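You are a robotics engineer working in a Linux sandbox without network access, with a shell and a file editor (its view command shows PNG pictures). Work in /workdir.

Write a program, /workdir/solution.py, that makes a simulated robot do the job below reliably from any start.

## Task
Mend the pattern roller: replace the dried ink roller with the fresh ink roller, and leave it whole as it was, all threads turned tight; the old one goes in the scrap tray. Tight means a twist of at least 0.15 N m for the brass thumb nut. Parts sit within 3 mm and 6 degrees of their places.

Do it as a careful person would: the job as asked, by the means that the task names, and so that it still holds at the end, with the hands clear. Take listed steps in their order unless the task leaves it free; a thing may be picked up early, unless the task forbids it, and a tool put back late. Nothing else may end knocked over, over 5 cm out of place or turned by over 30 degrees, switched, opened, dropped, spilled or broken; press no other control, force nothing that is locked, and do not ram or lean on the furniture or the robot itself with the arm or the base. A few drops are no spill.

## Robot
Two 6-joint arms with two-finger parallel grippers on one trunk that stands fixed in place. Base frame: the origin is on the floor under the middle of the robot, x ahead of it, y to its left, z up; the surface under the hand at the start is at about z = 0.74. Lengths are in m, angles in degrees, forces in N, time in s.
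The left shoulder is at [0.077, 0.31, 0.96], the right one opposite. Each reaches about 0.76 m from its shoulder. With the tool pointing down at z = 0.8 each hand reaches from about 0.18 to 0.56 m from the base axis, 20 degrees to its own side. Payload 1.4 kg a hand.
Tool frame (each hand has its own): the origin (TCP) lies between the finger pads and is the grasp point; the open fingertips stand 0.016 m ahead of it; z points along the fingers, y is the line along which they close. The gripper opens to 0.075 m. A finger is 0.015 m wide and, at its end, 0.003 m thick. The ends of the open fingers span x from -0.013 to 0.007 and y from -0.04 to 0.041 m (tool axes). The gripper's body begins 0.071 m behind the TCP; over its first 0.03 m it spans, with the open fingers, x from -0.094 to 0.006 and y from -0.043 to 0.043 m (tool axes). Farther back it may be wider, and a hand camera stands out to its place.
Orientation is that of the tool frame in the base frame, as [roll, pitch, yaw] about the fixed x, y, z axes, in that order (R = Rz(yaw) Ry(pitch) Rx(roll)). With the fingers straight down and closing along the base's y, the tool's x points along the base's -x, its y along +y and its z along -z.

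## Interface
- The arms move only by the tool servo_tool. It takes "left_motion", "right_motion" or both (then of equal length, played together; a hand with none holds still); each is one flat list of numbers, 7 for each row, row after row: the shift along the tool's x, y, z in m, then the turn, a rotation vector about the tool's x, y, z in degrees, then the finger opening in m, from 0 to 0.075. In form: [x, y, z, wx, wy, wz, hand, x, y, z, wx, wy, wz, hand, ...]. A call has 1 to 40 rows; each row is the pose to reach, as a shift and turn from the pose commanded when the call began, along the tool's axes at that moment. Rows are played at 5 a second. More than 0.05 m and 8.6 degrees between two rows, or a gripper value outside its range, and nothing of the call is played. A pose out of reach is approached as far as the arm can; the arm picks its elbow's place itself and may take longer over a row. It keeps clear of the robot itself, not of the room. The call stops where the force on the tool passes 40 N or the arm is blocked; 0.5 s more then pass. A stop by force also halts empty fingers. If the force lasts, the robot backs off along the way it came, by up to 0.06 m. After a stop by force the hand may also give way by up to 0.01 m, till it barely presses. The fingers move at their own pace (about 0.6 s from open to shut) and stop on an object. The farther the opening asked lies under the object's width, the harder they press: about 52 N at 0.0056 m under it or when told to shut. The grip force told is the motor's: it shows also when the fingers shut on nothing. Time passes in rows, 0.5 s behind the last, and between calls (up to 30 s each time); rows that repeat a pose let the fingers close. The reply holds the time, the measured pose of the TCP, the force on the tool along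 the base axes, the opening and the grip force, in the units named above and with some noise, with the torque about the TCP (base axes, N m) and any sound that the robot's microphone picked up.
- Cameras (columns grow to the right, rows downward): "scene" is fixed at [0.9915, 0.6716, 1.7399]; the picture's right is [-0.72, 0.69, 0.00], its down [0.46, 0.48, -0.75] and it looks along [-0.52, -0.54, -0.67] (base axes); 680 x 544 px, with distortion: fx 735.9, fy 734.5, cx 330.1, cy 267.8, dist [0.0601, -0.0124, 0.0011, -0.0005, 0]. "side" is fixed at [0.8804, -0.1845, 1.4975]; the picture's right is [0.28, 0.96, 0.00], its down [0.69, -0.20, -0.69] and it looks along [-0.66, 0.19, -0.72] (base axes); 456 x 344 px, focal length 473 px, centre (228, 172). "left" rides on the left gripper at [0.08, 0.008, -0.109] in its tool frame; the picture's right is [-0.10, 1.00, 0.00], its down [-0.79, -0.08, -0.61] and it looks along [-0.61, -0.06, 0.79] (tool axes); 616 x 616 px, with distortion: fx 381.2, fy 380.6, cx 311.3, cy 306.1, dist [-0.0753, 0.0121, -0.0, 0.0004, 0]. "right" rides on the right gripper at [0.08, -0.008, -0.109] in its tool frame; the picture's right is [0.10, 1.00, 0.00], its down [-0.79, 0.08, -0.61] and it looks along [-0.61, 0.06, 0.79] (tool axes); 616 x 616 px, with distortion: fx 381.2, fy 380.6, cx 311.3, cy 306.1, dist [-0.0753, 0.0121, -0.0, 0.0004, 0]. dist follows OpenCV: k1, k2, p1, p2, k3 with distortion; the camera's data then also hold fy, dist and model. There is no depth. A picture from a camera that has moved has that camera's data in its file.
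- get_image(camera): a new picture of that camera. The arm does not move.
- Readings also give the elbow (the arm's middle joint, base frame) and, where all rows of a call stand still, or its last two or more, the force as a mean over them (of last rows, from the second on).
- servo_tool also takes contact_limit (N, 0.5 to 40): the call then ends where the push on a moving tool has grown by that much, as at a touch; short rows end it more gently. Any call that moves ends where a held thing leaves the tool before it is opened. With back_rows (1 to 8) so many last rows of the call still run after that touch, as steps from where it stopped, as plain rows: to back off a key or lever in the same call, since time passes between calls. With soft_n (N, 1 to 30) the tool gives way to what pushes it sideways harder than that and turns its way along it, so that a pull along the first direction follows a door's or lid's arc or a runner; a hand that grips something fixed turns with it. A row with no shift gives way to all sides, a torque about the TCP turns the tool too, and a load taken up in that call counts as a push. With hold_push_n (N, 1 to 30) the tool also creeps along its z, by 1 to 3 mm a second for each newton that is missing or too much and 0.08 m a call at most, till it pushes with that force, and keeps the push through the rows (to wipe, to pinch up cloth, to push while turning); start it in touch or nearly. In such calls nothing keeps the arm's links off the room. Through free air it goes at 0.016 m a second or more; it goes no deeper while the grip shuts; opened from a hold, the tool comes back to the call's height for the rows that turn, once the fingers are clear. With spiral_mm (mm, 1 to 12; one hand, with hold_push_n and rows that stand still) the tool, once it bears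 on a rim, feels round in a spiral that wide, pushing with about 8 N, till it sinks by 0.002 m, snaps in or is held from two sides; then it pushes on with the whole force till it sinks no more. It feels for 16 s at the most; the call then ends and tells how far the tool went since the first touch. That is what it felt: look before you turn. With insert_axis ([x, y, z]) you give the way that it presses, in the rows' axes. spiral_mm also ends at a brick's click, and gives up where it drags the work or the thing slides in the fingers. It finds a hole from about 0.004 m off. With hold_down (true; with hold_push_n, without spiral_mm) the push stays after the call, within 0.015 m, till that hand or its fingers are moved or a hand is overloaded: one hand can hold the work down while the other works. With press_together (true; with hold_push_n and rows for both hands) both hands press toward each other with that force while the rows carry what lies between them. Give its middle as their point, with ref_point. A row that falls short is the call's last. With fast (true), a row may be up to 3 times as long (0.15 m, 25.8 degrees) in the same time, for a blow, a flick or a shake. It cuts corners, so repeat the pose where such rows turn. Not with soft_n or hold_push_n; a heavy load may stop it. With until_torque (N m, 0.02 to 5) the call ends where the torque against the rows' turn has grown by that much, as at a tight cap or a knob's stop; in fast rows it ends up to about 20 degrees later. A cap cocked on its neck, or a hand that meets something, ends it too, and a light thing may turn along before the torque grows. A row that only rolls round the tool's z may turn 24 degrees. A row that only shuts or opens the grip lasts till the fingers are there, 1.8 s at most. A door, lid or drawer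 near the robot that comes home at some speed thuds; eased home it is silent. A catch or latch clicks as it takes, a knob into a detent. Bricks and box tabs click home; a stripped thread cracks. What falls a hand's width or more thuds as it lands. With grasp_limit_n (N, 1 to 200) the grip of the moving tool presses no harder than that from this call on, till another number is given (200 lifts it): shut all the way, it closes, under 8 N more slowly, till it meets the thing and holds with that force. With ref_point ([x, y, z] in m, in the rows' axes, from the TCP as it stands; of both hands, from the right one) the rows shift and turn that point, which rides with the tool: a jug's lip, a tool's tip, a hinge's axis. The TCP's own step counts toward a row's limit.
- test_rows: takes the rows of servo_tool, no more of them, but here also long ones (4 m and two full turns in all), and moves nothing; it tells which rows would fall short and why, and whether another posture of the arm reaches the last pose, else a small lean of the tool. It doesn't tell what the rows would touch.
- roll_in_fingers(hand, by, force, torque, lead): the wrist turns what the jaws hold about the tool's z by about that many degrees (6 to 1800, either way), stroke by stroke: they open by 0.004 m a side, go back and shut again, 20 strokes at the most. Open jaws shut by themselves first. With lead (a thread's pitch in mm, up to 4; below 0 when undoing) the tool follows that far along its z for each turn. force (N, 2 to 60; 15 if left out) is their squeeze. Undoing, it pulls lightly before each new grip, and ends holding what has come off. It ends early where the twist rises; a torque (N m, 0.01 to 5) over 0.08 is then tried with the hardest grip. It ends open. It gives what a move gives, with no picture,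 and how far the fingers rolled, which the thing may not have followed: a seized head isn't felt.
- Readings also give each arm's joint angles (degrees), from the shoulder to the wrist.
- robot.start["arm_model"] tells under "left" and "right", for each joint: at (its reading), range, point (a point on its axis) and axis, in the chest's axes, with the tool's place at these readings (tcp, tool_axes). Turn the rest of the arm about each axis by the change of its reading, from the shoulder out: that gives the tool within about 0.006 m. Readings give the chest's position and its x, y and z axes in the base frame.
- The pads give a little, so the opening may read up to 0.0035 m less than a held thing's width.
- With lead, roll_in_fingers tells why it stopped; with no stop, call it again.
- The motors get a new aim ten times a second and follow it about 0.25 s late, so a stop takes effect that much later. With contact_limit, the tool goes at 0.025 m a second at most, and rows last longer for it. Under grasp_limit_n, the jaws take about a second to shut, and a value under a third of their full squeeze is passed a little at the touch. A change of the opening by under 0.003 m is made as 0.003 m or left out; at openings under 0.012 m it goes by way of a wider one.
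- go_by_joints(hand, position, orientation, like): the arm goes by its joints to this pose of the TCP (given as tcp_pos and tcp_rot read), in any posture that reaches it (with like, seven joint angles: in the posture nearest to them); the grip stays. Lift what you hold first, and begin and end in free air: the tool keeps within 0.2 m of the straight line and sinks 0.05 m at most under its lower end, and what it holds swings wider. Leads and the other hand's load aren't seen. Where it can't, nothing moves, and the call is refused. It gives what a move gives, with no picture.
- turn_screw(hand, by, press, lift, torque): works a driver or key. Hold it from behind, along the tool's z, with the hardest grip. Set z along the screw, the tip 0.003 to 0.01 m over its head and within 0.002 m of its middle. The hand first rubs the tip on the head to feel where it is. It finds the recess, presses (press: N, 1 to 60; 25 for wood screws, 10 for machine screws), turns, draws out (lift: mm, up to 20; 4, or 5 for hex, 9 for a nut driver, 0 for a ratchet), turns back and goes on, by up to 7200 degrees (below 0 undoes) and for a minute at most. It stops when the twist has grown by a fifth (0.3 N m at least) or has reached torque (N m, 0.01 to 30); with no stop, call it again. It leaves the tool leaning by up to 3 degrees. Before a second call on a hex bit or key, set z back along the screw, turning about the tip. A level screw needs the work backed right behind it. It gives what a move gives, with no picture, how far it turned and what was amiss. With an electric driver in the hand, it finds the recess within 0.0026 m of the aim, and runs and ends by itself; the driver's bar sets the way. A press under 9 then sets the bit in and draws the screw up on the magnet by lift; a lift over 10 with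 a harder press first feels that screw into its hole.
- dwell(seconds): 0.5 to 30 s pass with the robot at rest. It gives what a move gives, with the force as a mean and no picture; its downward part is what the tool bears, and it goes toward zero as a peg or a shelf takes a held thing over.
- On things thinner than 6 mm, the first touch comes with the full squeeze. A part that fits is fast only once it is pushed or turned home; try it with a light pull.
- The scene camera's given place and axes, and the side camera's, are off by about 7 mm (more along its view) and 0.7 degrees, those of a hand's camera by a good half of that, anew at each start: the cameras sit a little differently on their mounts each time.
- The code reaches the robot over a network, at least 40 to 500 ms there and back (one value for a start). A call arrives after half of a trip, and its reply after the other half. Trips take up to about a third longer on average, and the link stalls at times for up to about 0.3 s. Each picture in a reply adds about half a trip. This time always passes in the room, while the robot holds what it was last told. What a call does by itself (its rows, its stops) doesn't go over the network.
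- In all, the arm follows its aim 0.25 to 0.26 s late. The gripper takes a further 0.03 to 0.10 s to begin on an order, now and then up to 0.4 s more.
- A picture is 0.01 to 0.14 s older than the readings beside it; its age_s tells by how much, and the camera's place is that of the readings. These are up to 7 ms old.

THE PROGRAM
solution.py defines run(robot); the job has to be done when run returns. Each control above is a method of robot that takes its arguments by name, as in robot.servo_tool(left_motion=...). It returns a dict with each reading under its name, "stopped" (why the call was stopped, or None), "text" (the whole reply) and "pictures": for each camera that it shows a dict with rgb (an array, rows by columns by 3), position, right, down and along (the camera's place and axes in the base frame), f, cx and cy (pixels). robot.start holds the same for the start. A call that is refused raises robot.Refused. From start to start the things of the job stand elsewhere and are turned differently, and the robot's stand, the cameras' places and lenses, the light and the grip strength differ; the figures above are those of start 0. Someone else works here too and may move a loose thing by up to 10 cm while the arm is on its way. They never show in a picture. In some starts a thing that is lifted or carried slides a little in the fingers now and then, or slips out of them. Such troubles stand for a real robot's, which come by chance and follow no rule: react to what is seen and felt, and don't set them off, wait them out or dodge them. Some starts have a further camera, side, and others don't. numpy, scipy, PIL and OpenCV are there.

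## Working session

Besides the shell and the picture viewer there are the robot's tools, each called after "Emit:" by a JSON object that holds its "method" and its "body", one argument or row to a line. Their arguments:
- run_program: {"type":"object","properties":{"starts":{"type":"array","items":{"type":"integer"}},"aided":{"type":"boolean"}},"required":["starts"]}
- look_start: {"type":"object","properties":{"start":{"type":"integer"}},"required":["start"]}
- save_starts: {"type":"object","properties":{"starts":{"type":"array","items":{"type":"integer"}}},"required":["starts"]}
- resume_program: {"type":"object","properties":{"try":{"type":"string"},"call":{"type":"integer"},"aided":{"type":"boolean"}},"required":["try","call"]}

Start 0 reads:
clock: 0.0
left_tcp_pos: [0.2675, 0.4535, 0.9743]
left_tcp_rot: [179.5, -0.1, -179.7]
left_ft_force: [-0.3, 0.3, 0.7]
left_wrist_torque: [0.01, 0.01, 0.0]
left_opening: 0.0751
left_gripper_force: 0.0
left_joint angles: [-31.2, 4.8, 0.0, 100.9, 74.1, 90.4, -30.9]
left_elbow: [0.0959, 0.322, 1.2229]
right_tcp_pos: [0.2971, -0.1533, 0.9752]
right_tcp_rot: [179.7, 0.1, -179.9]
right_ft_force: [-0.1, 0.6, 0.2]
right_wrist_torque: [0.0, -0.01, -0.03]
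right_opening: 0.0751
right_gripper_force: 0.0
right_joint angles: [27.5, 9.6, 0.0, 95.2, 74.9, 89.8, 27.4]
right_elbow: [0.1168, -0.27, 1.22]
chest position: [-0.0, 0.0, 0.9599]
chest axes: [[1.0, -0.0004, 0.0], [0.0004, 1.0, 0.0], [0.0, 0.0, 1.0]]
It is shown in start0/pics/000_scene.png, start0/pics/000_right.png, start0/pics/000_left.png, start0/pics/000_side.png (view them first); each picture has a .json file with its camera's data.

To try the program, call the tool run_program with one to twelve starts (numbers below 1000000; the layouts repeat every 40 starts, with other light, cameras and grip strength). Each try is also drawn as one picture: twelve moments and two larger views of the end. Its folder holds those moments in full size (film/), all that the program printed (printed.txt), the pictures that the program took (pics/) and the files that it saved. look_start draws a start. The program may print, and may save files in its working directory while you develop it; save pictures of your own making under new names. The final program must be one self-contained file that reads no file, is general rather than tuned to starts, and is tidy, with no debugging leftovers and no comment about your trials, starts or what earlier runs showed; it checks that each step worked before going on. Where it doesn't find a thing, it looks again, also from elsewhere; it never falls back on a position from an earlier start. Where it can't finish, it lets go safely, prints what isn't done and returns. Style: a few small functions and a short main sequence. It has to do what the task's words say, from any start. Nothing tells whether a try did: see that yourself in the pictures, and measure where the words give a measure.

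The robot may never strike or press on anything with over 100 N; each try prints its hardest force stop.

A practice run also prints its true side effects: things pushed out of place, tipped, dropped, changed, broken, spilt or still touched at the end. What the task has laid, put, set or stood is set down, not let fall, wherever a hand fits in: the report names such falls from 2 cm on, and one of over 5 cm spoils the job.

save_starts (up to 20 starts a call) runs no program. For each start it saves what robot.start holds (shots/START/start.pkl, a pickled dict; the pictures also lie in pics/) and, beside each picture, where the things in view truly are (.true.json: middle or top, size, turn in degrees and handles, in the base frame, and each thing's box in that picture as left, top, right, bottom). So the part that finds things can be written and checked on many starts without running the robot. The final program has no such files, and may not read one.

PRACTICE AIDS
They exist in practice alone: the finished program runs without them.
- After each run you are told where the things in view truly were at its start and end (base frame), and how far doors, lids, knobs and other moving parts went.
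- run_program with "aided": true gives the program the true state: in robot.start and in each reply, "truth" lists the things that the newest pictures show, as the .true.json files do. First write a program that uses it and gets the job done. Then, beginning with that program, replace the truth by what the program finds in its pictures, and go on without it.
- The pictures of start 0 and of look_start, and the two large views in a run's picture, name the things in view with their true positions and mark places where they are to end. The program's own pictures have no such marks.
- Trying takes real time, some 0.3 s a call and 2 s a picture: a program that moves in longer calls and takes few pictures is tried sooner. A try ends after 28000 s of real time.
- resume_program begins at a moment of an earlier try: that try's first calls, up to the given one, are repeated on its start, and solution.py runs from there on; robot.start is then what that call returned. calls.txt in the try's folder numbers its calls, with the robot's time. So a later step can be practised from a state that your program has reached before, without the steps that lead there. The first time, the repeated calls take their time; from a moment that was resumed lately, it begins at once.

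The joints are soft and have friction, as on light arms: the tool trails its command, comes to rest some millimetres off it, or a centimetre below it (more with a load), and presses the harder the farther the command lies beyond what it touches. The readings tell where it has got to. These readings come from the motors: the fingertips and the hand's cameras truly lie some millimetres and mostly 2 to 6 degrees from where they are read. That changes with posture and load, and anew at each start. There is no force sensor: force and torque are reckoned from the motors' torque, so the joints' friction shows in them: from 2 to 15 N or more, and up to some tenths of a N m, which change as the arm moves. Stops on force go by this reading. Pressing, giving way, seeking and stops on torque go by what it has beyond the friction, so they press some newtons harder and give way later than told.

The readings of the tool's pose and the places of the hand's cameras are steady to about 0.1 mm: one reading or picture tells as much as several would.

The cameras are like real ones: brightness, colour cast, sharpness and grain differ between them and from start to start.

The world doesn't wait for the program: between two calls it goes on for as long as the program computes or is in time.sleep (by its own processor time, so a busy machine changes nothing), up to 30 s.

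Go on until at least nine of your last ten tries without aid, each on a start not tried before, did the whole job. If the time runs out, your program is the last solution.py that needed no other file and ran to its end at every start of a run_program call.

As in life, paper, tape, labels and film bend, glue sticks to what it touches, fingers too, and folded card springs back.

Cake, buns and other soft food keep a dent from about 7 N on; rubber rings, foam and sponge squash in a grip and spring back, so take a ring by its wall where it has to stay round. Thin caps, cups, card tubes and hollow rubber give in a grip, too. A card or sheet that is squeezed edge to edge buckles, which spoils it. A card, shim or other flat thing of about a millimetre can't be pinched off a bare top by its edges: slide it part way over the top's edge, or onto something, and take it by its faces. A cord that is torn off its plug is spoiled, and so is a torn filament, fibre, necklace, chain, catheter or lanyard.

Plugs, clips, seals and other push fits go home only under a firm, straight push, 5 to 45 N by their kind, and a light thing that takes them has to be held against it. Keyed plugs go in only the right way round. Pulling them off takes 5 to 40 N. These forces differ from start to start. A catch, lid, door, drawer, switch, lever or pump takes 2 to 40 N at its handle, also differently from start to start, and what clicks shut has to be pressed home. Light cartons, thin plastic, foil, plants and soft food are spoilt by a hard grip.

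```bash
cd /workdir; ls -laR . | head -60; cat start0/pics/*.json; nproc; free -g; python3 -c "import cv2, scipy, numpy; print(cv2.__version__, scipy.__version__, numpy.__version__)"
```

```text
.:
total 16
drwxr-xr-x  4 agent agent 4096 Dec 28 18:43 .
drwxr-xr-x 22 root  root  4096 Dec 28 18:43 ..
drwxr-xr-x  2 agent agent 4096 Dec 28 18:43 pics
drwxr-xr-x  3 agent agent 4096 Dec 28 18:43 start0

./pics:
total 8
drwxr-xr-x 2 agent agent 4096 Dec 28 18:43 .
drwxr-xr-x 4 agent agent 4096 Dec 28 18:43 ..

./start0:
total 12
drwxr-xr-x 3 agent agent 4096 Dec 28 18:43 .
drwxr-xr-x 4 agent agent 4096 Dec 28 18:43 ..
drwxr-xr-x 2 agent agent 4096 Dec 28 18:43 pics

./start0/pics:
total 1968
drwxr-xr-x 2 agent agent   4096 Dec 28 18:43 .
drwxr-xr-x 3 agent agent   4096 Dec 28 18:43 ..
-rw-r--r-- 1 agent agent    275 Jan  1  1970 000_left.json
-rw-r--r-- 1 agent agent 511736 Jan  1  1970 000_left.png
-rw-r--r-- 1 agent agent    273 Jan  1  1970 000_right.json
-rw-r--r-- 1 agent agent 508085 Jan  1  1970 000_right.png
-rw-r--r-- 1 agent agent    277 Jan  1  1970 000_scene.json
-rw-r--r-- 1 agent agent 640324 Jan  1  1970 000_scene.png
-rw-r--r-- 1 agent agent    198 Jan  1  1970 000_side.json
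-rw-r--r-- 1 agent agent 321969 Jan  1  1970 000_side.png
{"position": [0.1887, 0.4591, 1.0838], "right": [0.0915, 0.9957, 0.0085], "down": [0.7892, -0.0777, 0.6093], "along": [0.6074, -0.0491, -0.7929], "f": 381.2, "cx": 311.3, "cy": 306.1, "fy": 380.6, "dist": [-0.0753, 0.0121, -0.0, 0.0004, 0], "model": "radial", "age_s": 0.023}{"position": [0.2167, -0.1623, 1.0848], "right": [-0.0999, 0.995, 0.0056], "down": [0.7863, 0.0755, 0.6132], "along": [0.6098, 0.0656, -0.7899], "f": 381.2, "cx": 311.3, "cy": 306.1, "fy": 380.6, "dist": [-0.0753, 0.0121, -0.0, 0.0004, 0], "model": "radial", "age_s": 0.04}{"position": [0.9915, 0.6716, 1.7399], "right": [-0.7194, 0.6946, 0.0], "down": [0.4627, 0.4792, -0.7458], "along": [-0.5181, -0.5365, -0.6661], "f": 735.9, "cx": 330.1, "cy": 267.8, "fy": 734.5, "dist": [0.0601, -0.0124, 0.0011, -0.0005, 0], "model": "radial", "age_s": 0.036}{"position": [0.8804, -0.1845, 1.4975], "right": [0.2785, 0.9604, 0.0], "down": [0.6948, -0.2015, -0.6904], "along": [-0.6631, 0.1923, -0.7235], "f": 472.6, "cx": 228.0, "cy": 172.0, "age_s": 0.039}2
               total        used        free      shared  buff/cache   available
Mem:               3           0           3           0           0           3
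Swap:              0           0           0
4.12.0 1.16.1 2.3.5
```

View /workdir/start0/pics/000_scene.png

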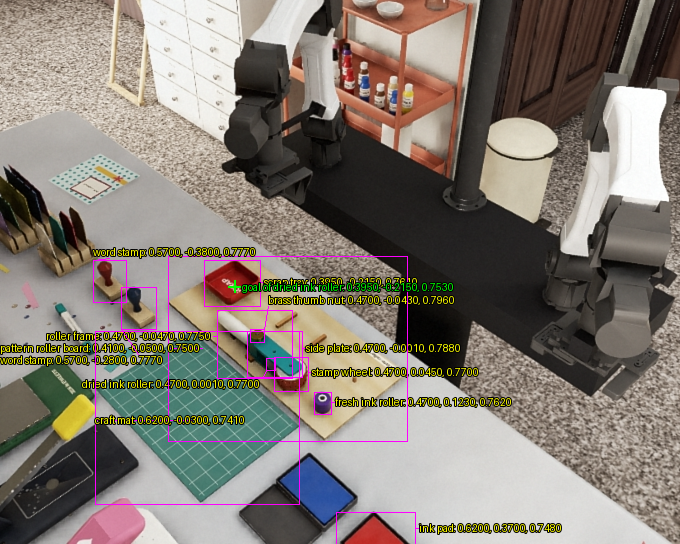

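View /workdir/start0/pics/000_right.png

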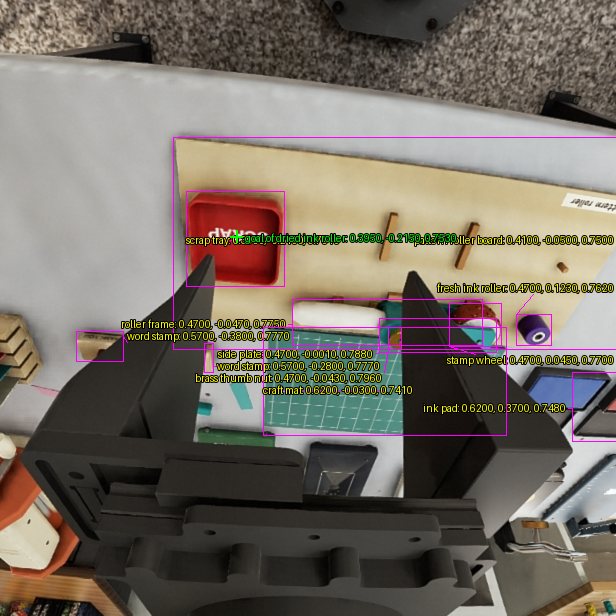

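View /workdir/start0/pics/000_left.png

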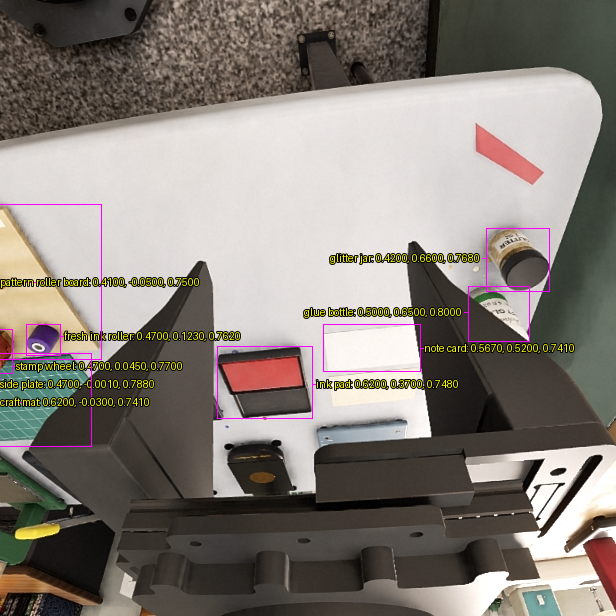

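View /workdir/start0/pics/000_side.png

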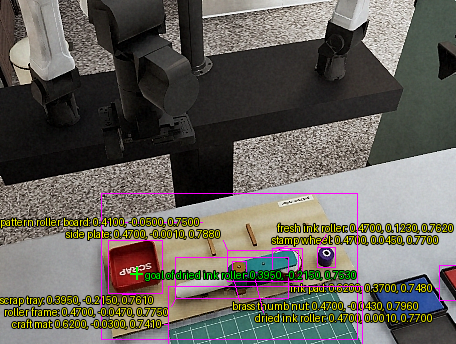

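Emit:
{"method": "save_starts", "body": {
  "starts": [0,1,2,3,4,5,6,7,8,9,10,11,12,13,14,15,16,17,18,19]
}}

```text
shots/0: start.pkl, pics/000_scene.true.json, pics/000_right.true.json, pics/000_left.true.json, pics/000_side.true.json
shots/1: start.pkl, pics/000_scene.true.json, pics/000_right.true.json, pics/000_left.true.json, pics/000_side.true.json
shots/2: start.pkl, pics/000_scene.true.json, pics/000_right.true.json, pics/000_left.true.json, pics/000_side.true.json
shots/3: start.pkl, pics/000_scene.true.json, pics/000_right.true.json, pics/000_left.true.json, pics/000_side.true.json
shots/4: start.pkl, pics/000_scene.true.json, pics/000_right.true.json, pics/000_left.true.json, pics/000_side.true.json
shots/5: start.pkl, pics/000_scene.true.json, pics/000_right.true.json, pics/000_left.true.json, pics/000_side.true.json
shots/6: start.pkl, pics/000_scene.true.json, pics/000_right.true.json, pics/000_left.true.json, pics/000_side.true.json
shots/7: start.pkl, pics/000_scene.true.json, pics/000_right.true.json, pics/000_left.true.json, pics/000_side.true.json
shots/8: start.pkl, pics/000_scene.true.json, pics/000_right.true.json, pics/000_left.true.json, pics/000_side.true.json
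shots/9: start.pkl, pics/000_scene.true.json, pics/000_right.true.json, pics/000_left.true.json, pics/000_side.true.json
shots/10: start.pkl, pics/000_scene.true.json, pics/000_right.true.json, pics/000_left.true.json, pics/000_side.true.json
shots/11: start.pkl, pics/000_scene.true.json, pics/000_right.true.json, pics/000_left.true.json, pics/000_side.true.json
shots/12: start.pkl, pics/000_scene.true.json, pics/000_right.true.json, pics/000_left.true.json, pics/000_side.true.json
shots/13: start.pkl, pics/000_scene.true.json, pics/000_right.true.json, pics/000_left.true.json, pics/000_side.true.json
shots/14: start.pkl, pics/000_scene.true.json, pics/000_right.true.json, pics/000_left.true.json, pics/000_side.true.json
shots/15: start.pkl, pics/000_scene.true.json, pics/000_right.true.json, pics/000_left.true.json, pics/000_side.true.json
shots/16: start.pkl, pics/000_scene.true.json, pics/000_right.true.json, pics/000_left.true.json, pics/000_side.true.json
shots/17: start.pkl, pics/000_scene.true.json, pics/000_right.true.json, pics/000_left.true.json, pics/000_side.true.json
shots/18: start.pkl, pics/000_scene.true.json, pics/000_right.true.json, pics/000_left.true.json, pics/000_side.true.json
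shots/19: start.pkl, pics/000_scene.true.json, pics/000_right.true.json, pics/000_left.true.json, pics/000_side.true.json
```

Emit:
{"method": "save_starts", "body": {
  "starts": [20,21,22,23,24,25,26,27,28,29,30,31,32,33,34,35,36,37,38,39]
}}

```text
shots/20: start.pkl, pics/000_scene.true.json, pics/000_right.true.json, pics/000_left.true.json, pics/000_side.true.json
shots/21: start.pkl, pics/000_scene.true.json, pics/000_right.true.json, pics/000_left.true.json, pics/000_side.true.json
shots/22: start.pkl, pics/000_scene.true.json, pics/000_right.true.json, pics/000_left.true.json, pics/000_side.true.json
shots/23: start.pkl, pics/000_scene.true.json, pics/000_right.true.json, pics/000_left.true.json, pics/000_side.true.json
shots/24: start.pkl, pics/000_scene.true.json, pics/000_right.true.json, pics/000_left.true.json, pics/000_side.true.json
shots/25: start.pkl, pics/000_scene.true.json, pics/000_right.true.json, pics/000_left.true.json, pics/000_side.true.json
shots/26: start.pkl, pics/000_scene.true.json, pics/000_right.true.json, pics/000_left.true.json, pics/000_side.true.json
shots/27: start.pkl, pics/000_scene.true.json, pics/000_right.true.json, pics/000_left.true.json, pics/000_side.true.json
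shots/28: start.pkl, pics/000_scene.true.json, pics/000_right.true.json, pics/000_left.true.json, pics/000_side.true.json
shots/29: start.pkl, pics/000_scene.true.json, pics/000_right.true.json, pics/000_left.true.json, pics/000_side.true.json
shots/30: start.pkl, pics/000_scene.true.json, pics/000_right.true.json, pics/000_left.true.json, pics/000_side.true.json
shots/31: start.pkl, pics/000_scene.true.json, pics/000_right.true.json, pics/000_left.true.json, pics/000_side.true.json
shots/32: start.pkl, pics/000_scene.true.json, pics/000_right.true.json, pics/000_left.true.json, pics/000_side.true.json
shots/33: start.pkl, pics/000_scene.true.json, pics/000_right.true.json, pics/000_left.true.json, pics/000_side.true.json
shots/34: start.pkl, pics/000_scene.true.json, pics/000_right.true.json, pics/000_left.true.json, pics/000_side.true.json
shots/35: start.pkl, pics/000_scene.true.json, pics/000_right.true.json, pics/000_left.true.json, pics/000_side.true.json
shots/36: start.pkl, pics/000_scene.true.json, pics/000_right.true.json, pics/000_left.true.json, pics/000_side.true.json
shots/37: start.pkl, pics/000_scene.true.json, pics/000_right.true.json, pics/000_left.true.json, pics/000_side.true.json
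shots/38: start.pkl, pics/000_scene.true.json, pics/000_right.true.json, pics/000_left.true.json, pics/000_side.true.json
shots/39: start.pkl, pics/000_scene.true.json, pics/000_right.true.json, pics/000_left.true.json, pics/000_side.true.json
```

```bash
cd /workdir; ls shots/0 shots/0/pics; cat shots/0/pics/000_scene.true.json; echo; python3 -c "
import pickle
d=pickle.load(open('shots/0/start.pkl','rb'))
for k,v in d.items():
    if k=='pictures':
        for c,p in v.items(): print(c,{a:(b if a!='rgb' else b.shape) for a,b in p.items()})
    else: print(k,repr(v))
"
```

```text
shots/0:
pics
start.pkl

shots/0/pics:
000_left.json
000_left.png
000_left.true.json
000_right.json
000_right.png
000_right.true.json
000_scene.json
000_scene.png
000_scene.true.json
000_side.json
000_side.png
000_side.true.json
{"time_s": 0.0, "things": [{"name": "stamp wheel", "centre": [0.47, 0.045, 0.77], "size": [0.056, 0.056, 0.026], "yaw": -90.0, "tilt": 0, "foot_top_z": [0.757, 0.783], "box": [274, 357, 308, 391]}, {"name": "fresh ink roller", "centre": [0.47, 0.123, 0.762], "size": [0.029, 0.029, 0.026], "yaw": -54.0, "tilt": 0, "foot_top_z": [0.749, 0.775], "box": [314, 392, 331, 414]}, {"name": "side plate", "centre": [0.47, -0.001, 0.788], "size": [0.124, 0.032, 0.006], "yaw": -90.0, "tilt": 0, "foot_top_z": [0.785, 0.791], "box": [247, 331, 302, 377]}, {"name": "brass thumb nut", "centre": [0.47, -0.043, 0.796], "size": [0.024, 0.024, 0.01], "yaw": -90.0, "tilt": 0, "foot_top_z": [0.791, 0.801], "box": [250, 329, 264, 342]}, {"name": "dried ink roller", "centre": [0.47, 0.001, 0.77], "size": [0.029, 0.029, 0.026], "yaw": -90.0, "tilt": 0, "foot_top_z": [0.757, 0.783], "box": [266, 358, 275, 370]}, {"name": "roller scrap", "top": [0.395, -0.215, 0.753], "size": [0.079, 0.079], "yaw":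 -90.0}, {"name": "scrap tray", "centre": [0.395, -0.215, 0.761], "size": [0.085, 0.085, 0.024], "yaw": -90.0, "tilt": 0, "foot_top_z": [0.749, 0.773], "box": [204, 260, 260, 306]}, {"name": "pattern roller board", "centre": [0.41, -0.05, 0.75], "size": [0.44, 0.2, 0.021], "yaw": -90.0, "tilt": 0, "foot_top_z": [0.74, 0.761], "box": [168, 256, 407, 441]}, {"name": "roller frame", "centre": [0.47, -0.047, 0.775], "size": [0.216, 0.032, 0.053], "yaw": -90.0, "tilt": 0, "foot_top_z": [0.749, 0.802], "box": [217, 310, 292, 378]}, {"name": "glitter jar", "centre": [0.42, 0.66, 0.768], "size": [0.042, 0.042, 0.056], "yaw": -80.0, "tilt": 0, "foot_top_z": [0.74, 0.796]}, {"name": "glue bottle", "centre": [0.5, 0.65, 0.8], "size": [0.048, 0.048, 0.12], "yaw": -110.0, "tilt": 0, "foot_top_z": [0.74, 0.86]}, {"name": "word stamp", "centre": [0.57, -0.28, 0.777], "size": [0.064, 0.036, 0.074], "yaw": -90.0, "tilt": 0, "foot_top_z": [0.74, 0.814], "box": [121, 287, 156, 329]}, {"name": "note card", "centre": [0.567, 0.52, 0.741], "size": [0.127, 0.076, 0.001], "yaw": -90.0, "tilt": 0, "foot_top_z": [0.74, 0.741]}, {"name": "word stamp", "centre": [0.57, -0.38, 0.777], "size": [0.064, 0.036, 0.074], "yaw": -90.0, "tilt": 0, "foot_top_z": [0.74, 0.814], "box": [93, 260, 126, 302]}, {"name": "ink pad", "centre": [0.62, 0.37, 0.748], "size": [0.11, 0.144, 0.016], "yaw": -90.0, "tilt": 0, "foot_top_z": [0.74, 0.756], "box": [336, 512, 415, 549]}, {"name": "craft mat", "centre": [0.62, -0.03, 0.741], "size": [0.3, 0.2, 0.003], "yaw": -90.0, "tilt": 0, "foot_top_z": [0.74, 0.743], "box": [95, 331, 299, 504]}]}
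stopped None
text 'clock: 0.0\nleft_tcp_pos: [0.2675, 0.4535, 0.9743]\nleft_tcp_rot: [179.5, -0.1, -179.7]\nleft_ft_force: [-0.3, 0.3, 0.7]\nleft_wrist_torque: [0.01, 0.01, 0.0]\nleft_opening: 0.0751\nleft_gripper_force: 0.0\nleft_joint angles: [-31.2, 4.8, 0.0, 100.9, 74.1, 90.4, -30.9]\nleft_elbow: [0.0959, 0.322, 1.2229]\nright_tcp_pos: [0.2971, -0.1533, 0.9752]\nright_tcp_rot: [179.7, 0.1, -179.9]\nright_ft_force: [-0.1, 0.6, 0.2]\nright_wrist_torque: [0.0, -0.01, -0.03]\nright_opening: 0.0751\nright_gripper_force: 0.0\nright_joint angles: [27.5, 9.6, 0.0, 95.2, 74.9, 89.8, 27.4]\nright_elbow: [0.1168, -0.27, 1.22]\nchest position: [-0.0, 0.0, 0.9599]\nchest axes: [[1.0, -0.0004, 0.0], [0.0004, 1.0, 0.0], [0.0, 0.0, 1.0]]'
clock 0.0
left_tcp_pos [0.2675, 0.4535, 0.9743]
left_tcp_rot [179.5, -0.1, -179.7]
left_ft_force [-0.3, 0.3, 0.7]
left_wrist_torque [0.01, 0.01, 0.0]
left_opening 0.0751
left_gripper_force 0.0
left_joint angles [-31.2, 4.8, 0.0, 100.9, 74.1, 90.4, -30.9]
left_elbow [0.0959, 0.322, 1.2229]
right_tcp_pos [0.2971, -0.1533, 0.9752]
right_tcp_rot [179.7, 0.1, -179.9]
right_ft_force [-0.1, 0.6, 0.2]
right_wrist_torque [0.0, -0.01, -0.03]
right_opening 0.0751
right_gripper_force 0.0
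right_joint angles [27.5, 9.6, 0.0, 95.2, 74.9, 89.8, 27.4]
right_elbow [0.1168, -0.27, 1.22]
chest position [-0.0, 0.0, 0.9599]
chest axes [[1.0, -0.0004, 0.0], [0.0004, 1.0, 0.0], [0.0, 0.0, 1.0]]
scene {'position': array([0.9915, 0.6716, 1.7399]), 'right': array([-0.7194,  0.6946,  0.    ]), 'down': array([ 0.4627,  0.4792, -0.7458]), 'along': array([-0.5181, -0.5365, -0.6661]), 'f': 735.9, 'cx': 330.1, 'cy': 267.8, 'fy': 734.5, 'dist': array([ 0.0601, -0.0124,  0.0011, -0.0005,  0.    ]), 'model': 'radial', 'age_s': 0.036, 'rgb': (544, 680, 3)}
right {'position': array([ 0.2167, -0.1623,  1.0848]), 'right': array([-0.0999,  0.995 ,  0.0056]), 'down': array([0.7863, 0.0755, 0.6132]), 'along': array([ 0.6098,  0.0656, -0.7899]), 'f': 381.2, 'cx': 311.3, 'cy': 306.1, 'fy': 380.6, 'dist': array([-0.0753,  0.0121, -0.    ,  0.0004,  0.    ]), 'model': 'radial', 'age_s': 0.04, 'rgb': (616, 616, 3)}
left {'position': array([0.1887, 0.4591, 1.0838]), 'right': array([0.0915, 0.9957, 0.0085]), 'down': array([ 0.7892, -0.0777,  0.6093]), 'along': array([ 0.6074, -0.0491, -0.7929]), 'f': 381.2, 'cx': 311.3, 'cy': 306.1, 'fy': 380.6, 'dist': array([-0.0753,  0.0121, -0.    ,  0.0004,  0.    ]), 'model': 'radial', 'age_s': 0.023, 'rgb': (616, 616, 3)}
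side {'position': array([ 0.8804, -0.1845,  1.4975]), 'right': array([0.2785, 0.9604, 0.    ]), 'down': array([ 0.6948, -0.2015, -0.6904]), 'along': array([-0.6631,  0.1923, -0.7235]), 'f': 472.6, 'cx': 228.0, 'cy': 172.0, 'age_s': 0.039, 'rgb': (344, 456, 3)}
arm_model {'left': {'at': [-31.25, 4.81, 0.01, 100.91, 74.14, 90.44, -30.9], 'range': [[-148.0, 173.0], [-88.0, 118.0], [0.0, 0.0], [2.0, 175.0], [-88.0, 88.0], [2.0, 178.0], [-118.0, 118.0]], 'point': [[0.06, 0.3, -0.0409], [0.0771, 0.3104, 0.0], [0.0771, 0.3104, 0.0], [0.096, 0.3218, 0.2631], [0.3115, 0.4526, 0.2545], [0.3455, 0.4732, 0.1806], [0.3116, 0.453, 0.1452]], 'axis': [[0.0, 0.0, -1.0], [-0.5187, 0.8549, 0.0], [0.0, 0.0, 0.0], [-0.5187, 0.8549, 0.0], [-0.5187, 0.8549, 0.0], [0.8549, 0.5187, 0.0025], [0.0018, -0.0079, 1.0]], 'slides': [False, False, False, False, False, False, False], 'tcp': [0.2674, 0.4537, 0.0143], 'tool_axes': [[-1.0, -0.0061, 0.0018], [-0.0061, 1.0, 0.0079], [-0.0018, 0.0079, -1.0]]}, 'right': {'at': [27.5, 9.61, 0.0, 95.24, 74.91, 89.78, 27.35], 'range': [[-148.0, 173.0], [-88.0, 118.0], [0.0, 0.0], [2.0, 175.0], [-88.0, 88.0], [2.0, 178.0], [-118.0, 118.0]], 'point': [[0.06, -0.3, -0.0409], [0.0777, -0.2907, 0.0], [0.0777, -0.2907, 0.0], [0.1168, -0.2704, 0.2603], [0.3405, -0.1539, 0.2555], [0.3758, -0.1356, 0.1817], [0.3408, -0.1536, 0.1462]], 'axis': [[0.0, 0.0, 1.0], [-0.4618, 0.887, 0.0], [0.0, 0.0, 0.0], [-0.4618, 0.887, 0.0], [-0.4618, 0.887, 0.0], [-0.887, -0.4618, -0.0041], [0.0019, 0.0053, -1.0]], 'slides': [False, False, False, False, False, False, False], 'tcp': [0.2971, -0.153, 0.0151], 'tool_axes': [[-1.0, -0.0026, -0.0019], [-0.0026, 1.0, 0.0053], [0.0019, 0.0053, -1.0]]}}
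```

```bash
cd /workdir; cat > tab.py <<'E'
import json,pickle,glob
names=["pattern roller board","roller frame","side plate","brass thumb nut","dried ink roller","stamp wheel","fresh ink roller","scrap tray"]
for s in range(40):
    th={}
    for f in glob.glob(f'shots/{s}/pics/*.true.json'):
        for t in json.load(open(f))['things']: th[t['name']]=t
    d=pickle.load(open(f'shots/{s}/start.pkl','rb'))
    print(s,list(d['pictures']),d['left_tcp_pos'],d['right_tcp_pos'],d['chest position'])
    for n in names:
        t=th.get(n)
        if t: print('   ',n,t['centre'],t['size'],t['yaw'],t['foot_top_z'])
        else: print('   ',n,None)
    print('    other',[n for n in th if n not in names])
E
python3 tab.py | head -150
```

```text
0 ['scene', 'right', 'left', 'side'] [0.2675, 0.4535, 0.9743] [0.2971, -0.1533, 0.9752] [-0.0, 0.0, 0.9599]
    pattern roller board [0.41, -0.05, 0.75] [0.44, 0.2, 0.021] -90.0 [0.74, 0.761]
    roller frame [0.47, -0.047, 0.775] [0.216, 0.032, 0.053] -90.0 [0.749, 0.802]
    side plate [0.47, -0.001, 0.788] [0.124, 0.032, 0.006] -90.0 [0.785, 0.791]
    brass thumb nut [0.47, -0.043, 0.796] [0.024, 0.024, 0.01] -90.0 [0.791, 0.801]
    dried ink roller [0.47, 0.001, 0.77] [0.029, 0.029, 0.026] -90.0 [0.757, 0.783]
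    stamp wheel [0.47, 0.045, 0.77] [0.056, 0.056, 0.026] -90.0 [0.757, 0.783]
    fresh ink roller [0.47, 0.123, 0.762] [0.029, 0.029, 0.026] -54.0 [0.749, 0.775]
    scrap tray [0.395, -0.215, 0.761] [0.085, 0.085, 0.024] -90.0 [0.749, 0.773]
    other ['roller scrap', 'glitter jar', 'glue bottle', 'word stamp', 'note card', 'ink pad', 'craft mat']
1 ['scene', 'right', 'left', 'side'] [0.292, 0.1611, 1.0073] [0.3023, -0.138, 1.0064] [-0.0003, -0.0001, 0.96]
    pattern roller board [0.46, 0.0, 0.75] [0.44, 0.2, 0.021] -90.0 [0.74, 0.761]
    roller frame [0.52, 0.003, 0.775] [0.216, 0.032, 0.053] -90.0 [0.749, 0.802]
    side plate [0.52, 0.049, 0.788] [0.124, 0.032, 0.006] -90.0 [0.785, 0.791]
    brass thumb nut [0.52, 0.007, 0.796] [0.024, 0.024, 0.01] -90.0 [0.791, 0.801]
    dried ink roller [0.52, 0.051, 0.77] [0.029, 0.029, 0.026] -90.0 [0.757, 0.783]
    stamp wheel [0.52, 0.095, 0.77] [0.056, 0.056, 0.026] -90.0 [0.757, 0.783]
    fresh ink roller [0.461, 0.198, 0.762] [0.029, 0.029, 0.026] -56.0 [0.749, 0.775]
    scrap tray [0.445, -0.165, 0.761] [0.085, 0.085, 0.024] -90.0 [0.749, 0.773]
    other ['roller scrap', 'word stamp']
2 ['scene', 'right', 'left', 'side'] [0.3378, 0.2068, 0.9749] [0.2696, -0.0455, 0.9752] [-0.0001, -0.0001, 0.9603]
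    pattern roller board [0.36, 0.05, 0.75] [0.44, 0.2, 0.021] -90.0 [0.74, 0.761]
    roller frame [0.42, 0.053, 0.775] [0.216, 0.032, 0.053] -90.0 [0.749, 0.802]
    side plate [0.42, 0.099, 0.788] [0.124, 0.032, 0.006] -90.0 [0.785, 0.791]
    brass thumb nut [0.42, 0.057, 0.796] [0.024, 0.024, 0.01] -90.0 [0.791, 0.801]
    dried ink roller [0.42, 0.101, 0.77] [0.029, 0.029, 0.026] -90.0 [0.757, 0.783]
    stamp wheel [0.42, 0.145, 0.77] [0.056, 0.056, 0.026] -90.0 [0.757, 0.783]
    fresh ink roller [0.427, 0.206, 0.762] [0.029, 0.029, 0.026] -89.0 [0.749, 0.775]
    scrap tray [0.345, -0.115, 0.761] [0.085, 0.085, 0.024] -90.0 [0.749, 0.773]
    other ['roller scrap', 'ink pad', 'word stamp', 'craft mat', 'card offcut', 'marker']
3 ['scene', 'right', 'left', 'side'] [0.2924, 0.1602, 0.9749] [0.2662, -0.0621, 0.9752] [0.0001, -0.0001, 0.96]
    pattern roller board [0.31, 0.0, 0.75] [0.44, 0.2, 0.021] -90.0 [0.74, 0.761]
    roller frame [0.37, 0.003, 0.775] [0.216, 0.032, 0.053] -90.0 [0.749, 0.802]
    side plate [0.37, 0.049, 0.788] [0.124, 0.032, 0.006] -90.0 [0.785, 0.791]
    brass thumb nut [0.37, 0.007, 0.796] [0.024, 0.024, 0.01] -90.0 [0.791, 0.801]
    dried ink roller [0.37, 0.051, 0.77] [0.029, 0.029, 0.026] -90.0 [0.757, 0.783]
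    stamp wheel [0.37, 0.095, 0.77] [0.056, 0.056, 0.026] -90.0 [0.757, 0.783]
    fresh ink roller [0.253, 0.196, 0.762] [0.029, 0.029, 0.026] 151.0 [0.749, 0.775]
    scrap tray [0.295, -0.165, 0.761] [0.085, 0.085, 0.024] -90.0 [0.749, 0.773]
    other ['roller scrap', 'ink pad', 'word stamp', 'craft mat', 'card offcut']
4 ['scene', 'right', 'left', 'side'] [0.3028, 0.1407, 0.9753] [0.3146, -0.1115, 0.9754] [0.0, 0.0001, 0.9602]
    pattern roller board [0.41, -0.05, 0.75] [0.44, 0.2, 0.021] -90.0 [0.74, 0.761]
    roller frame [0.47, -0.047, 0.775] [0.216, 0.032, 0.053] -90.0 [0.749, 0.802]
    side plate [0.47, -0.001, 0.788] [0.124, 0.032, 0.006] -90.0 [0.785, 0.791]
    brass thumb nut [0.47, -0.043, 0.796] [0.024, 0.024, 0.01] -90.0 [0.791, 0.801]
    dried ink roller [0.47, 0.001, 0.77] [0.029, 0.029, 0.026] -90.0 [0.757, 0.783]
    stamp wheel [0.47, 0.045, 0.77] [0.056, 0.056, 0.026] -90.0 [0.757, 0.783]
    fresh ink roller [0.335, 0.133, 0.762] [0.029, 0.029, 0.026] -179.0 [0.749, 0.775]
    scrap tray [0.395, -0.215, 0.761] [0.085, 0.085, 0.024] -90.0 [0.749, 0.773]
    other ['roller scrap', 'word stamp', 'ink pad', 'craft mat', 'card offcut']
5 ['scene', 'right', 'left', 'side'] [0.3083, 0.2469, 0.9748] [0.2741, -0.0082, 0.9749] [-0.0, -0.0001, 0.9601]
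    pattern roller board [0.36, 0.1, 0.75] [0.44, 0.2, 0.021] -90.0 [0.74, 0.761]
    roller frame [0.42, 0.103, 0.775] [0.216, 0.032, 0.053] -90.0 [0.749, 0.802]
    side plate [0.42, 0.149, 0.788] [0.124, 0.032, 0.006] -90.0 [0.785, 0.791]
    brass thumb nut [0.42, 0.107, 0.796] [0.024, 0.024, 0.01] -90.0 [0.791, 0.801]
    dried ink roller [0.42, 0.151, 0.77] [0.029, 0.029, 0.026] -90.0 [0.757, 0.783]
    stamp wheel [0.42, 0.195, 0.77] [0.056, 0.056, 0.026] -90.0 [0.757, 0.783]
    fresh ink roller [0.32, 0.228, 0.762] [0.029, 0.029, 0.026] -81.0 [0.749, 0.775]
    scrap tray [0.345, -0.065, 0.761] [0.085, 0.085, 0.024] -90.0 [0.749, 0.773]
    other ['roller scrap', 'word stamp', 'ink pad', 'craft mat', 'card offcut']
6 ['scene', 'right', 'left', 'side'] [0.2895, 0.1665, 1.0285] [0.3115, -0.123, 0.9751] [0.0002, 0.0001, 0.96]
    pattern roller board [0.46, 0.0, 0.75] [0.44, 0.2, 0.021] -90.0 [0.74, 0.761]
    roller frame [0.52, 0.003, 0.775] [0.216, 0.032, 0.053] -90.0 [0.749, 0.802]
    side plate [0.52, 0.049, 0.788] [0.124, 0.032, 0.006] -90.0 [0.785, 0.791]
    brass thumb nut [0.52, 0.007, 0.796] [0.024, 0.024, 0.01] -90.0 [0.791, 0.801]
    dried ink roller [0.52, 0.051, 0.77] [0.029, 0.029, 0.026] -90.0 [0.757, 0.783]
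    stamp wheel [0.52, 0.095, 0.77] [0.056, 0.056, 0.026] -90.0 [0.757, 0.783]
    fresh ink roller [0.419, 0.131, 0.762] [0.029, 0.029, 0.026] 95.0 [0.749, 0.775]
    scrap tray [0.445, -0.165, 0.761] [0.085, 0.085, 0.024] -90.0 [0.749, 0.773]
    other ['roller scrap', 'word stamp']
7 ['scene', 'right', 'left', 'side'] [0.2565, 0.0918, 1.0024] [0.2557, -0.0955, 1.0274] [-0.0, -0.0001, 0.96]
    pattern roller board [0.41, -0.05, 0.75] [0.44, 0.2, 0.021] -90.0 [0.74, 0.761]
    roller frame [0.47, -0.047, 0.775] [0.216, 0.032, 0.053] -90.0 [0.749, 0.802]
    side plate [0.47, -0.001, 0.788] [0.124, 0.032, 0.006] -90.0 [0.785, 0.791]
    brass thumb nut [0.47, -0.043, 0.796] [0.024, 0.024, 0.01] -90.0 [0.791, 0.801]
    dried ink roller [0.47, 0.001, 0.77] [0.029, 0.029, 0.026] -90.0 [0.757, 0.783]
    stamp wheel [0.47, 0.045, 0.77] [0.056, 0.056, 0.026] -90.0 [0.757, 0.783]
    fresh ink roller [0.392, 0.165, 0.762] [0.029, 0.029, 0.026] 99.0 [0.749, 0.775]
    scrap tray [0.395, -0.215, 0.761] [0.085, 0.085, 0.024] -90.0 [0.749, 0.773]
    other ['roller scrap', 'ink pad', 'word stamp']
8 ['scene', 'right', 'left', 'side'] [0.3107, 0.2456, 0.9973] [0.2697, -0.0504, 0.9753] [-0.0, -0.0001, 0.9601]
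    pattern roller board [0.31, 0.05, 0.75] [0.44, 0.2, 0.021] -90.0 [0.74, 0.761]
    roller frame [0.37, 0.053, 0.775] [0.216, 0.032, 0.053] -90.0 [0.749, 0.802]
    side plate [0.37, 0.099, 0.788] [0.124, 0.032, 0.006] -90.0 [0.785, 0.791]
    brass thumb nut [0.37, 0.057, 0.796] [0.024, 0.024, 0.01] -90.0 [0.791, 0.801]
    dried ink roller [0.37, 0.101, 0.77] [0.029, 0.029, 0.026] -90.0 [0.757, 0.783]
    stamp wheel [0.37, 0.145, 0.77] [0.056, 0.056, 0.026] -90.0 [0.757, 0.783]
    fresh ink roller [0.29, 0.134, 0.762] [0.029, 0.029, 0.026] 81.0 [0.749, 0.775]
    scrap tray [0.295, -0.115, 0.761] [0.085, 0.085, 0.024] -90.0 [0.749, 0.773]
    other ['roller scrap', 'word stamp', 'ink pad', 'craft mat', 'card offcut', 'marker']
9 ['scene', 'right', 'left', 'side'] [0.3103, 0.2445, 0.975] [0.2654, -0.0686, 0.9749] [0.0, 0.0, 0.96]
    pattern roller board [0.31, 0.05, 0.75] [0.44, 0.2, 0.021] -90.0 [0.74, 0.761]
    roller frame [0.37, 0.053, 0.775] [0.216, 0.032, 0.053] -90.0 [0.749, 0.802]
    side plate [0.37, 0.099, 0.788] [0.124, 0.032, 0.006] -90.0 [0.785, 0.791]
    brass thumb nut [0.37, 0.057, 0.796] [0.024, 0.024, 0.01] -90.0 [0.791, 0.801]
    dried ink roller [0.37, 0.101, 0.77] [0.029, 0.029, 0.026] -90.0 [0.757, 0.783]
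    stamp wheel [0.37, 0.145, 0.77] [0.056, 0.056, 0.026] -90.0 [0.757, 0.783]
    fresh ink roller [0.315, 0.143, 0.762] [0.029, 0.029, 0.026] 91.0 [0.749, 0.775]
    scrap tray [0.295, -0.115, 0.761] [0.085, 0.085, 0.024] -90.0 [0.749, 0.773]
    other ['roller scrap', 'ink pad', 'word stamp', 'craft mat', 'card offcut', 'marker']
10 ['scene', 'right', 'left', 'side'] [0.3124, 0.1215, 0.9749] [0.3623, -0.2132, 0.9752] [-0.0001, 0.0, 0.96]
    pattern roller board [0.36, -0.05, 0.75] [0.44, 0.2, 0.021] -90.0 [0.74, 0.761]
    roller frame [0.42, -0.047, 0.775] [0.216, 0.032, 0.053] -90.0 [0.749, 0.802]
    side plate [0.42, -0.001, 0.788] [0.124, 0.032, 0.006] -90.0 [0.785, 0.791]
    brass thumb nut [0.42, -0.043, 0.796] [0.024, 0.024, 0.01] -90.0 [0.791, 0.801]
    dried ink roller [0.42, 0.001, 0.77] [0.029, 0.029, 0.026] -90.0 [0.757, 0.783]
    stamp wheel [0.42, 0.045, 0.77] [0.056, 0.056, 0.026] -90.0 [0.757, 0.783]
    fresh ink roller [0.294, 0.124, 0.762] [0.029, 0.029, 0.026] 66.0 [0.749, 0.775]
    scrap tray [0.345, -0.215, 0.761] [0.085, 0.085, 0.024] -90.0 [0.749, 0.773]
    other ['roller scrap', 'word stamp', 'card offcut', 'ink pad', 'craft mat', 'marker', 'chipboard tag']
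11 ['scene', 'right', 'left', 'side'] [0.344, 0.1941, 0.9752] [0.2716, -0.0406, 0.9749] [0.0, 0.0001, 0.96]
    pattern roller board [0.41, 0.05, 0.75] [0.44, 0.2, 0.021] -90.0 [0.74, 0.761]
    roller frame [0.47, 0.053, 0.775] [0.216, 0.032, 0.053] -90.0 [0.749, 0.802]
    side plate [0.47, 0.099, 0.788] [0.124, 0.032, 0.006] -90.0 [0.785, 0.791]
    brass thumb nut [0.47, 0.057, 0.796] [0.024, 0.024, 0.01] -90.0 [0.791, 0.801]
    dried ink roller [0.47, 0.101, 0.77] [0.029, 0.029, 0.026] -90.0 [0.757, 0.783]
    stamp wheel [0.47, 0.145, 0.77] [0.056, 0.056, 0.026] -90.0 [0.757, 0.783]
    fresh ink roller [0.361, 0.189, 0.762] [0.029, 0.029, 0.026] 50.0 [0.749, 0.775]
    scrap tray [0.395, -0.115, 0.761] [0.085, 0.085, 0.024] -90.0 [0.749, 0.773]
    other ['roller scrap', 'ink pad', 'craft mat', 'word stamp']
12 ['scene', 'right', 'left', 'side'] [0.3176, 0.1062, 0.9751] [0.3055, -0.135, 0.975] [0.0, 0.0, 0.96]
    pattern roller board [0.41, -0.05, 0.75] [0.44, 0.2, 0.021] -90.0 [0.74, 0.761]
    roller frame [0.47, -0.047, 0.775] [0.216, 0.032, 0.053] -90.0 [0.749, 0.802]
    side plate [0.47, -0.001, 0.788] [0.124, 0.032, 0.006] -90.0 [0.785, 0.791]
    brass thumb nut [0.47, -0.043, 0.796] [0.024, 0.024, 0.01] -90.0 [0.791, 0.801]
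    dried ink roller [0.47, 0.001, 0.77] [0.029, 0.029, 0.026] -90.0 [0.757, 0.783]
    stamp wheel [0.47, 0.045, 0.77] [0.056, 0.056, 0.026] -90.0 [0.757, 0.783]
    fresh ink roller [0.376, 0.157, 0.762] [0.029, 0.029, 0.026] -77.0 [0.749, 0.775]
    scrap tray [0.395, -0.215, 0.761] [0.085, 0.085, 0.024] -90.0 [0.749, 0.773]
    other ['roller scrap', 'word stamp', 'ink pad', 'craft mat', 'card offcut']
13 ['scene', 'right', 'left', 'side'] [0.2958, 0.1575, 0.9748] [0.2663, -0.0577, 0.9749] [-0.0001, 0.0001, 0.96]
    pattern roller board [0.46, 0.05, 0.75] [0.44, 0.2, 0.021] -90.0 [0.74, 0.761]
    roller frame [0.52, 0.053, 0.775] [0.216, 0.032, 0.053] -90.0 [0.749, 0.802]
    side plate [0.52, 0.099, 0.788] [0.124, 0.032, 0.006] -90.0 [0.785, 0.791]
    brass thumb nut [0.52, 0.057, 0.796] [0.024, 0.024, 0.01] -90.0 [0.791, 0.801]
    dried ink roller [0.52, 0.101, 0.77] [0.029, 0.029, 0.026] -90.0 [0.757, 0.783]
    stamp wheel [0.52, 0.145, 0.77] [0.056, 0.056, 0.026] -90.0 [0.757, 0.783]
    fresh ink roller [0.464, 0.053, 0.762] [0.029, 0.029, 0.026] 66.0 [0.749, 0.775]
    scrap tray [0.445, -0.115, 0.761] [0.085, 0.085, 0.024] -90.0 [0.749, 0.773]
    other ['roller scrap', 'word stamp', 'craft mat']
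14 ['scene', 'right', 'left', 'side'] [0.3217, 0.2313, 0.9746] [0.2678, -0.0572, 0.9749] [-0.0002, -0.0, 0.9601]
    pattern roller board [0.41, 0.05, 0.75] [0.44, 0.2, 0.021] -90.0 [0.74, 0.761]
    roller frame [0.47, 0.053, 0.775] [0.216, 0.032, 0.053] -90.0 [0.749, 0.802]
    side plate [0.47, 0.099, 0.788] [0.124, 0.032, 0.006] -90.0 [0.785, 0.791]
    brass thumb nut [0.47, 0.057, 0.796] [0.024, 0.024, 0.01] -90.0 [0.791, 0.801]
    dried ink roller [0.47, 0.101, 0.77] [0.029, 0.029, 0.026] -90.0 [0.757, 0.783]
    stamp wheel [0.47, 0.145, 0.77] [0.056, 0.056, 0.026] -90.0 [0.757, 0.783]
    fresh ink roller [0.419, 0.243, 0.762] [0.029, 0.029, 0.026] 178.0 [0.749, 0.775]
    scrap tray [0.395, -0.115, 0.761] [0.085, 0.085, 0.024] -90.0 [0.749, 0.773]
    other ['roller scrap', 'ink pad', 'word stamp', 'craft mat']Traceback (most recent call last):
  File "/workdir/tab.py", line 8, in <module>
    print(s,list(d['pictures']),d['left_tcp_pos'],d['right_tcp_pos'],d['chest position'])
    ~~~~~^^^^^^^^^^^^^^^^^^^^^^^^^^^^^^^^^^^^^^^^^^^^^^^^^^^^^^^^^^^^^^^^^^^^^^^^^^^^^^^^
BrokenPipeError: [Errno 32] Broken pipe
```

```bash
cd /workdir; mkdir -p v; python3 -c "
import cv2,numpy as np
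for k in range(2):
    ims=[cv2.resize(cv2.imread(f'shots/{s}/pics/000_scene.png'),(408,326),interpolation=cv2.INTER_AREA) for s in range(k*20,k*20+20)]
    cv2.imwrite(f'v/scene{k}.png',np.vstack([np.hstack(ims[i*4:i*4+4]) for i in range(5)]))
"
```

```text
(no output)
```

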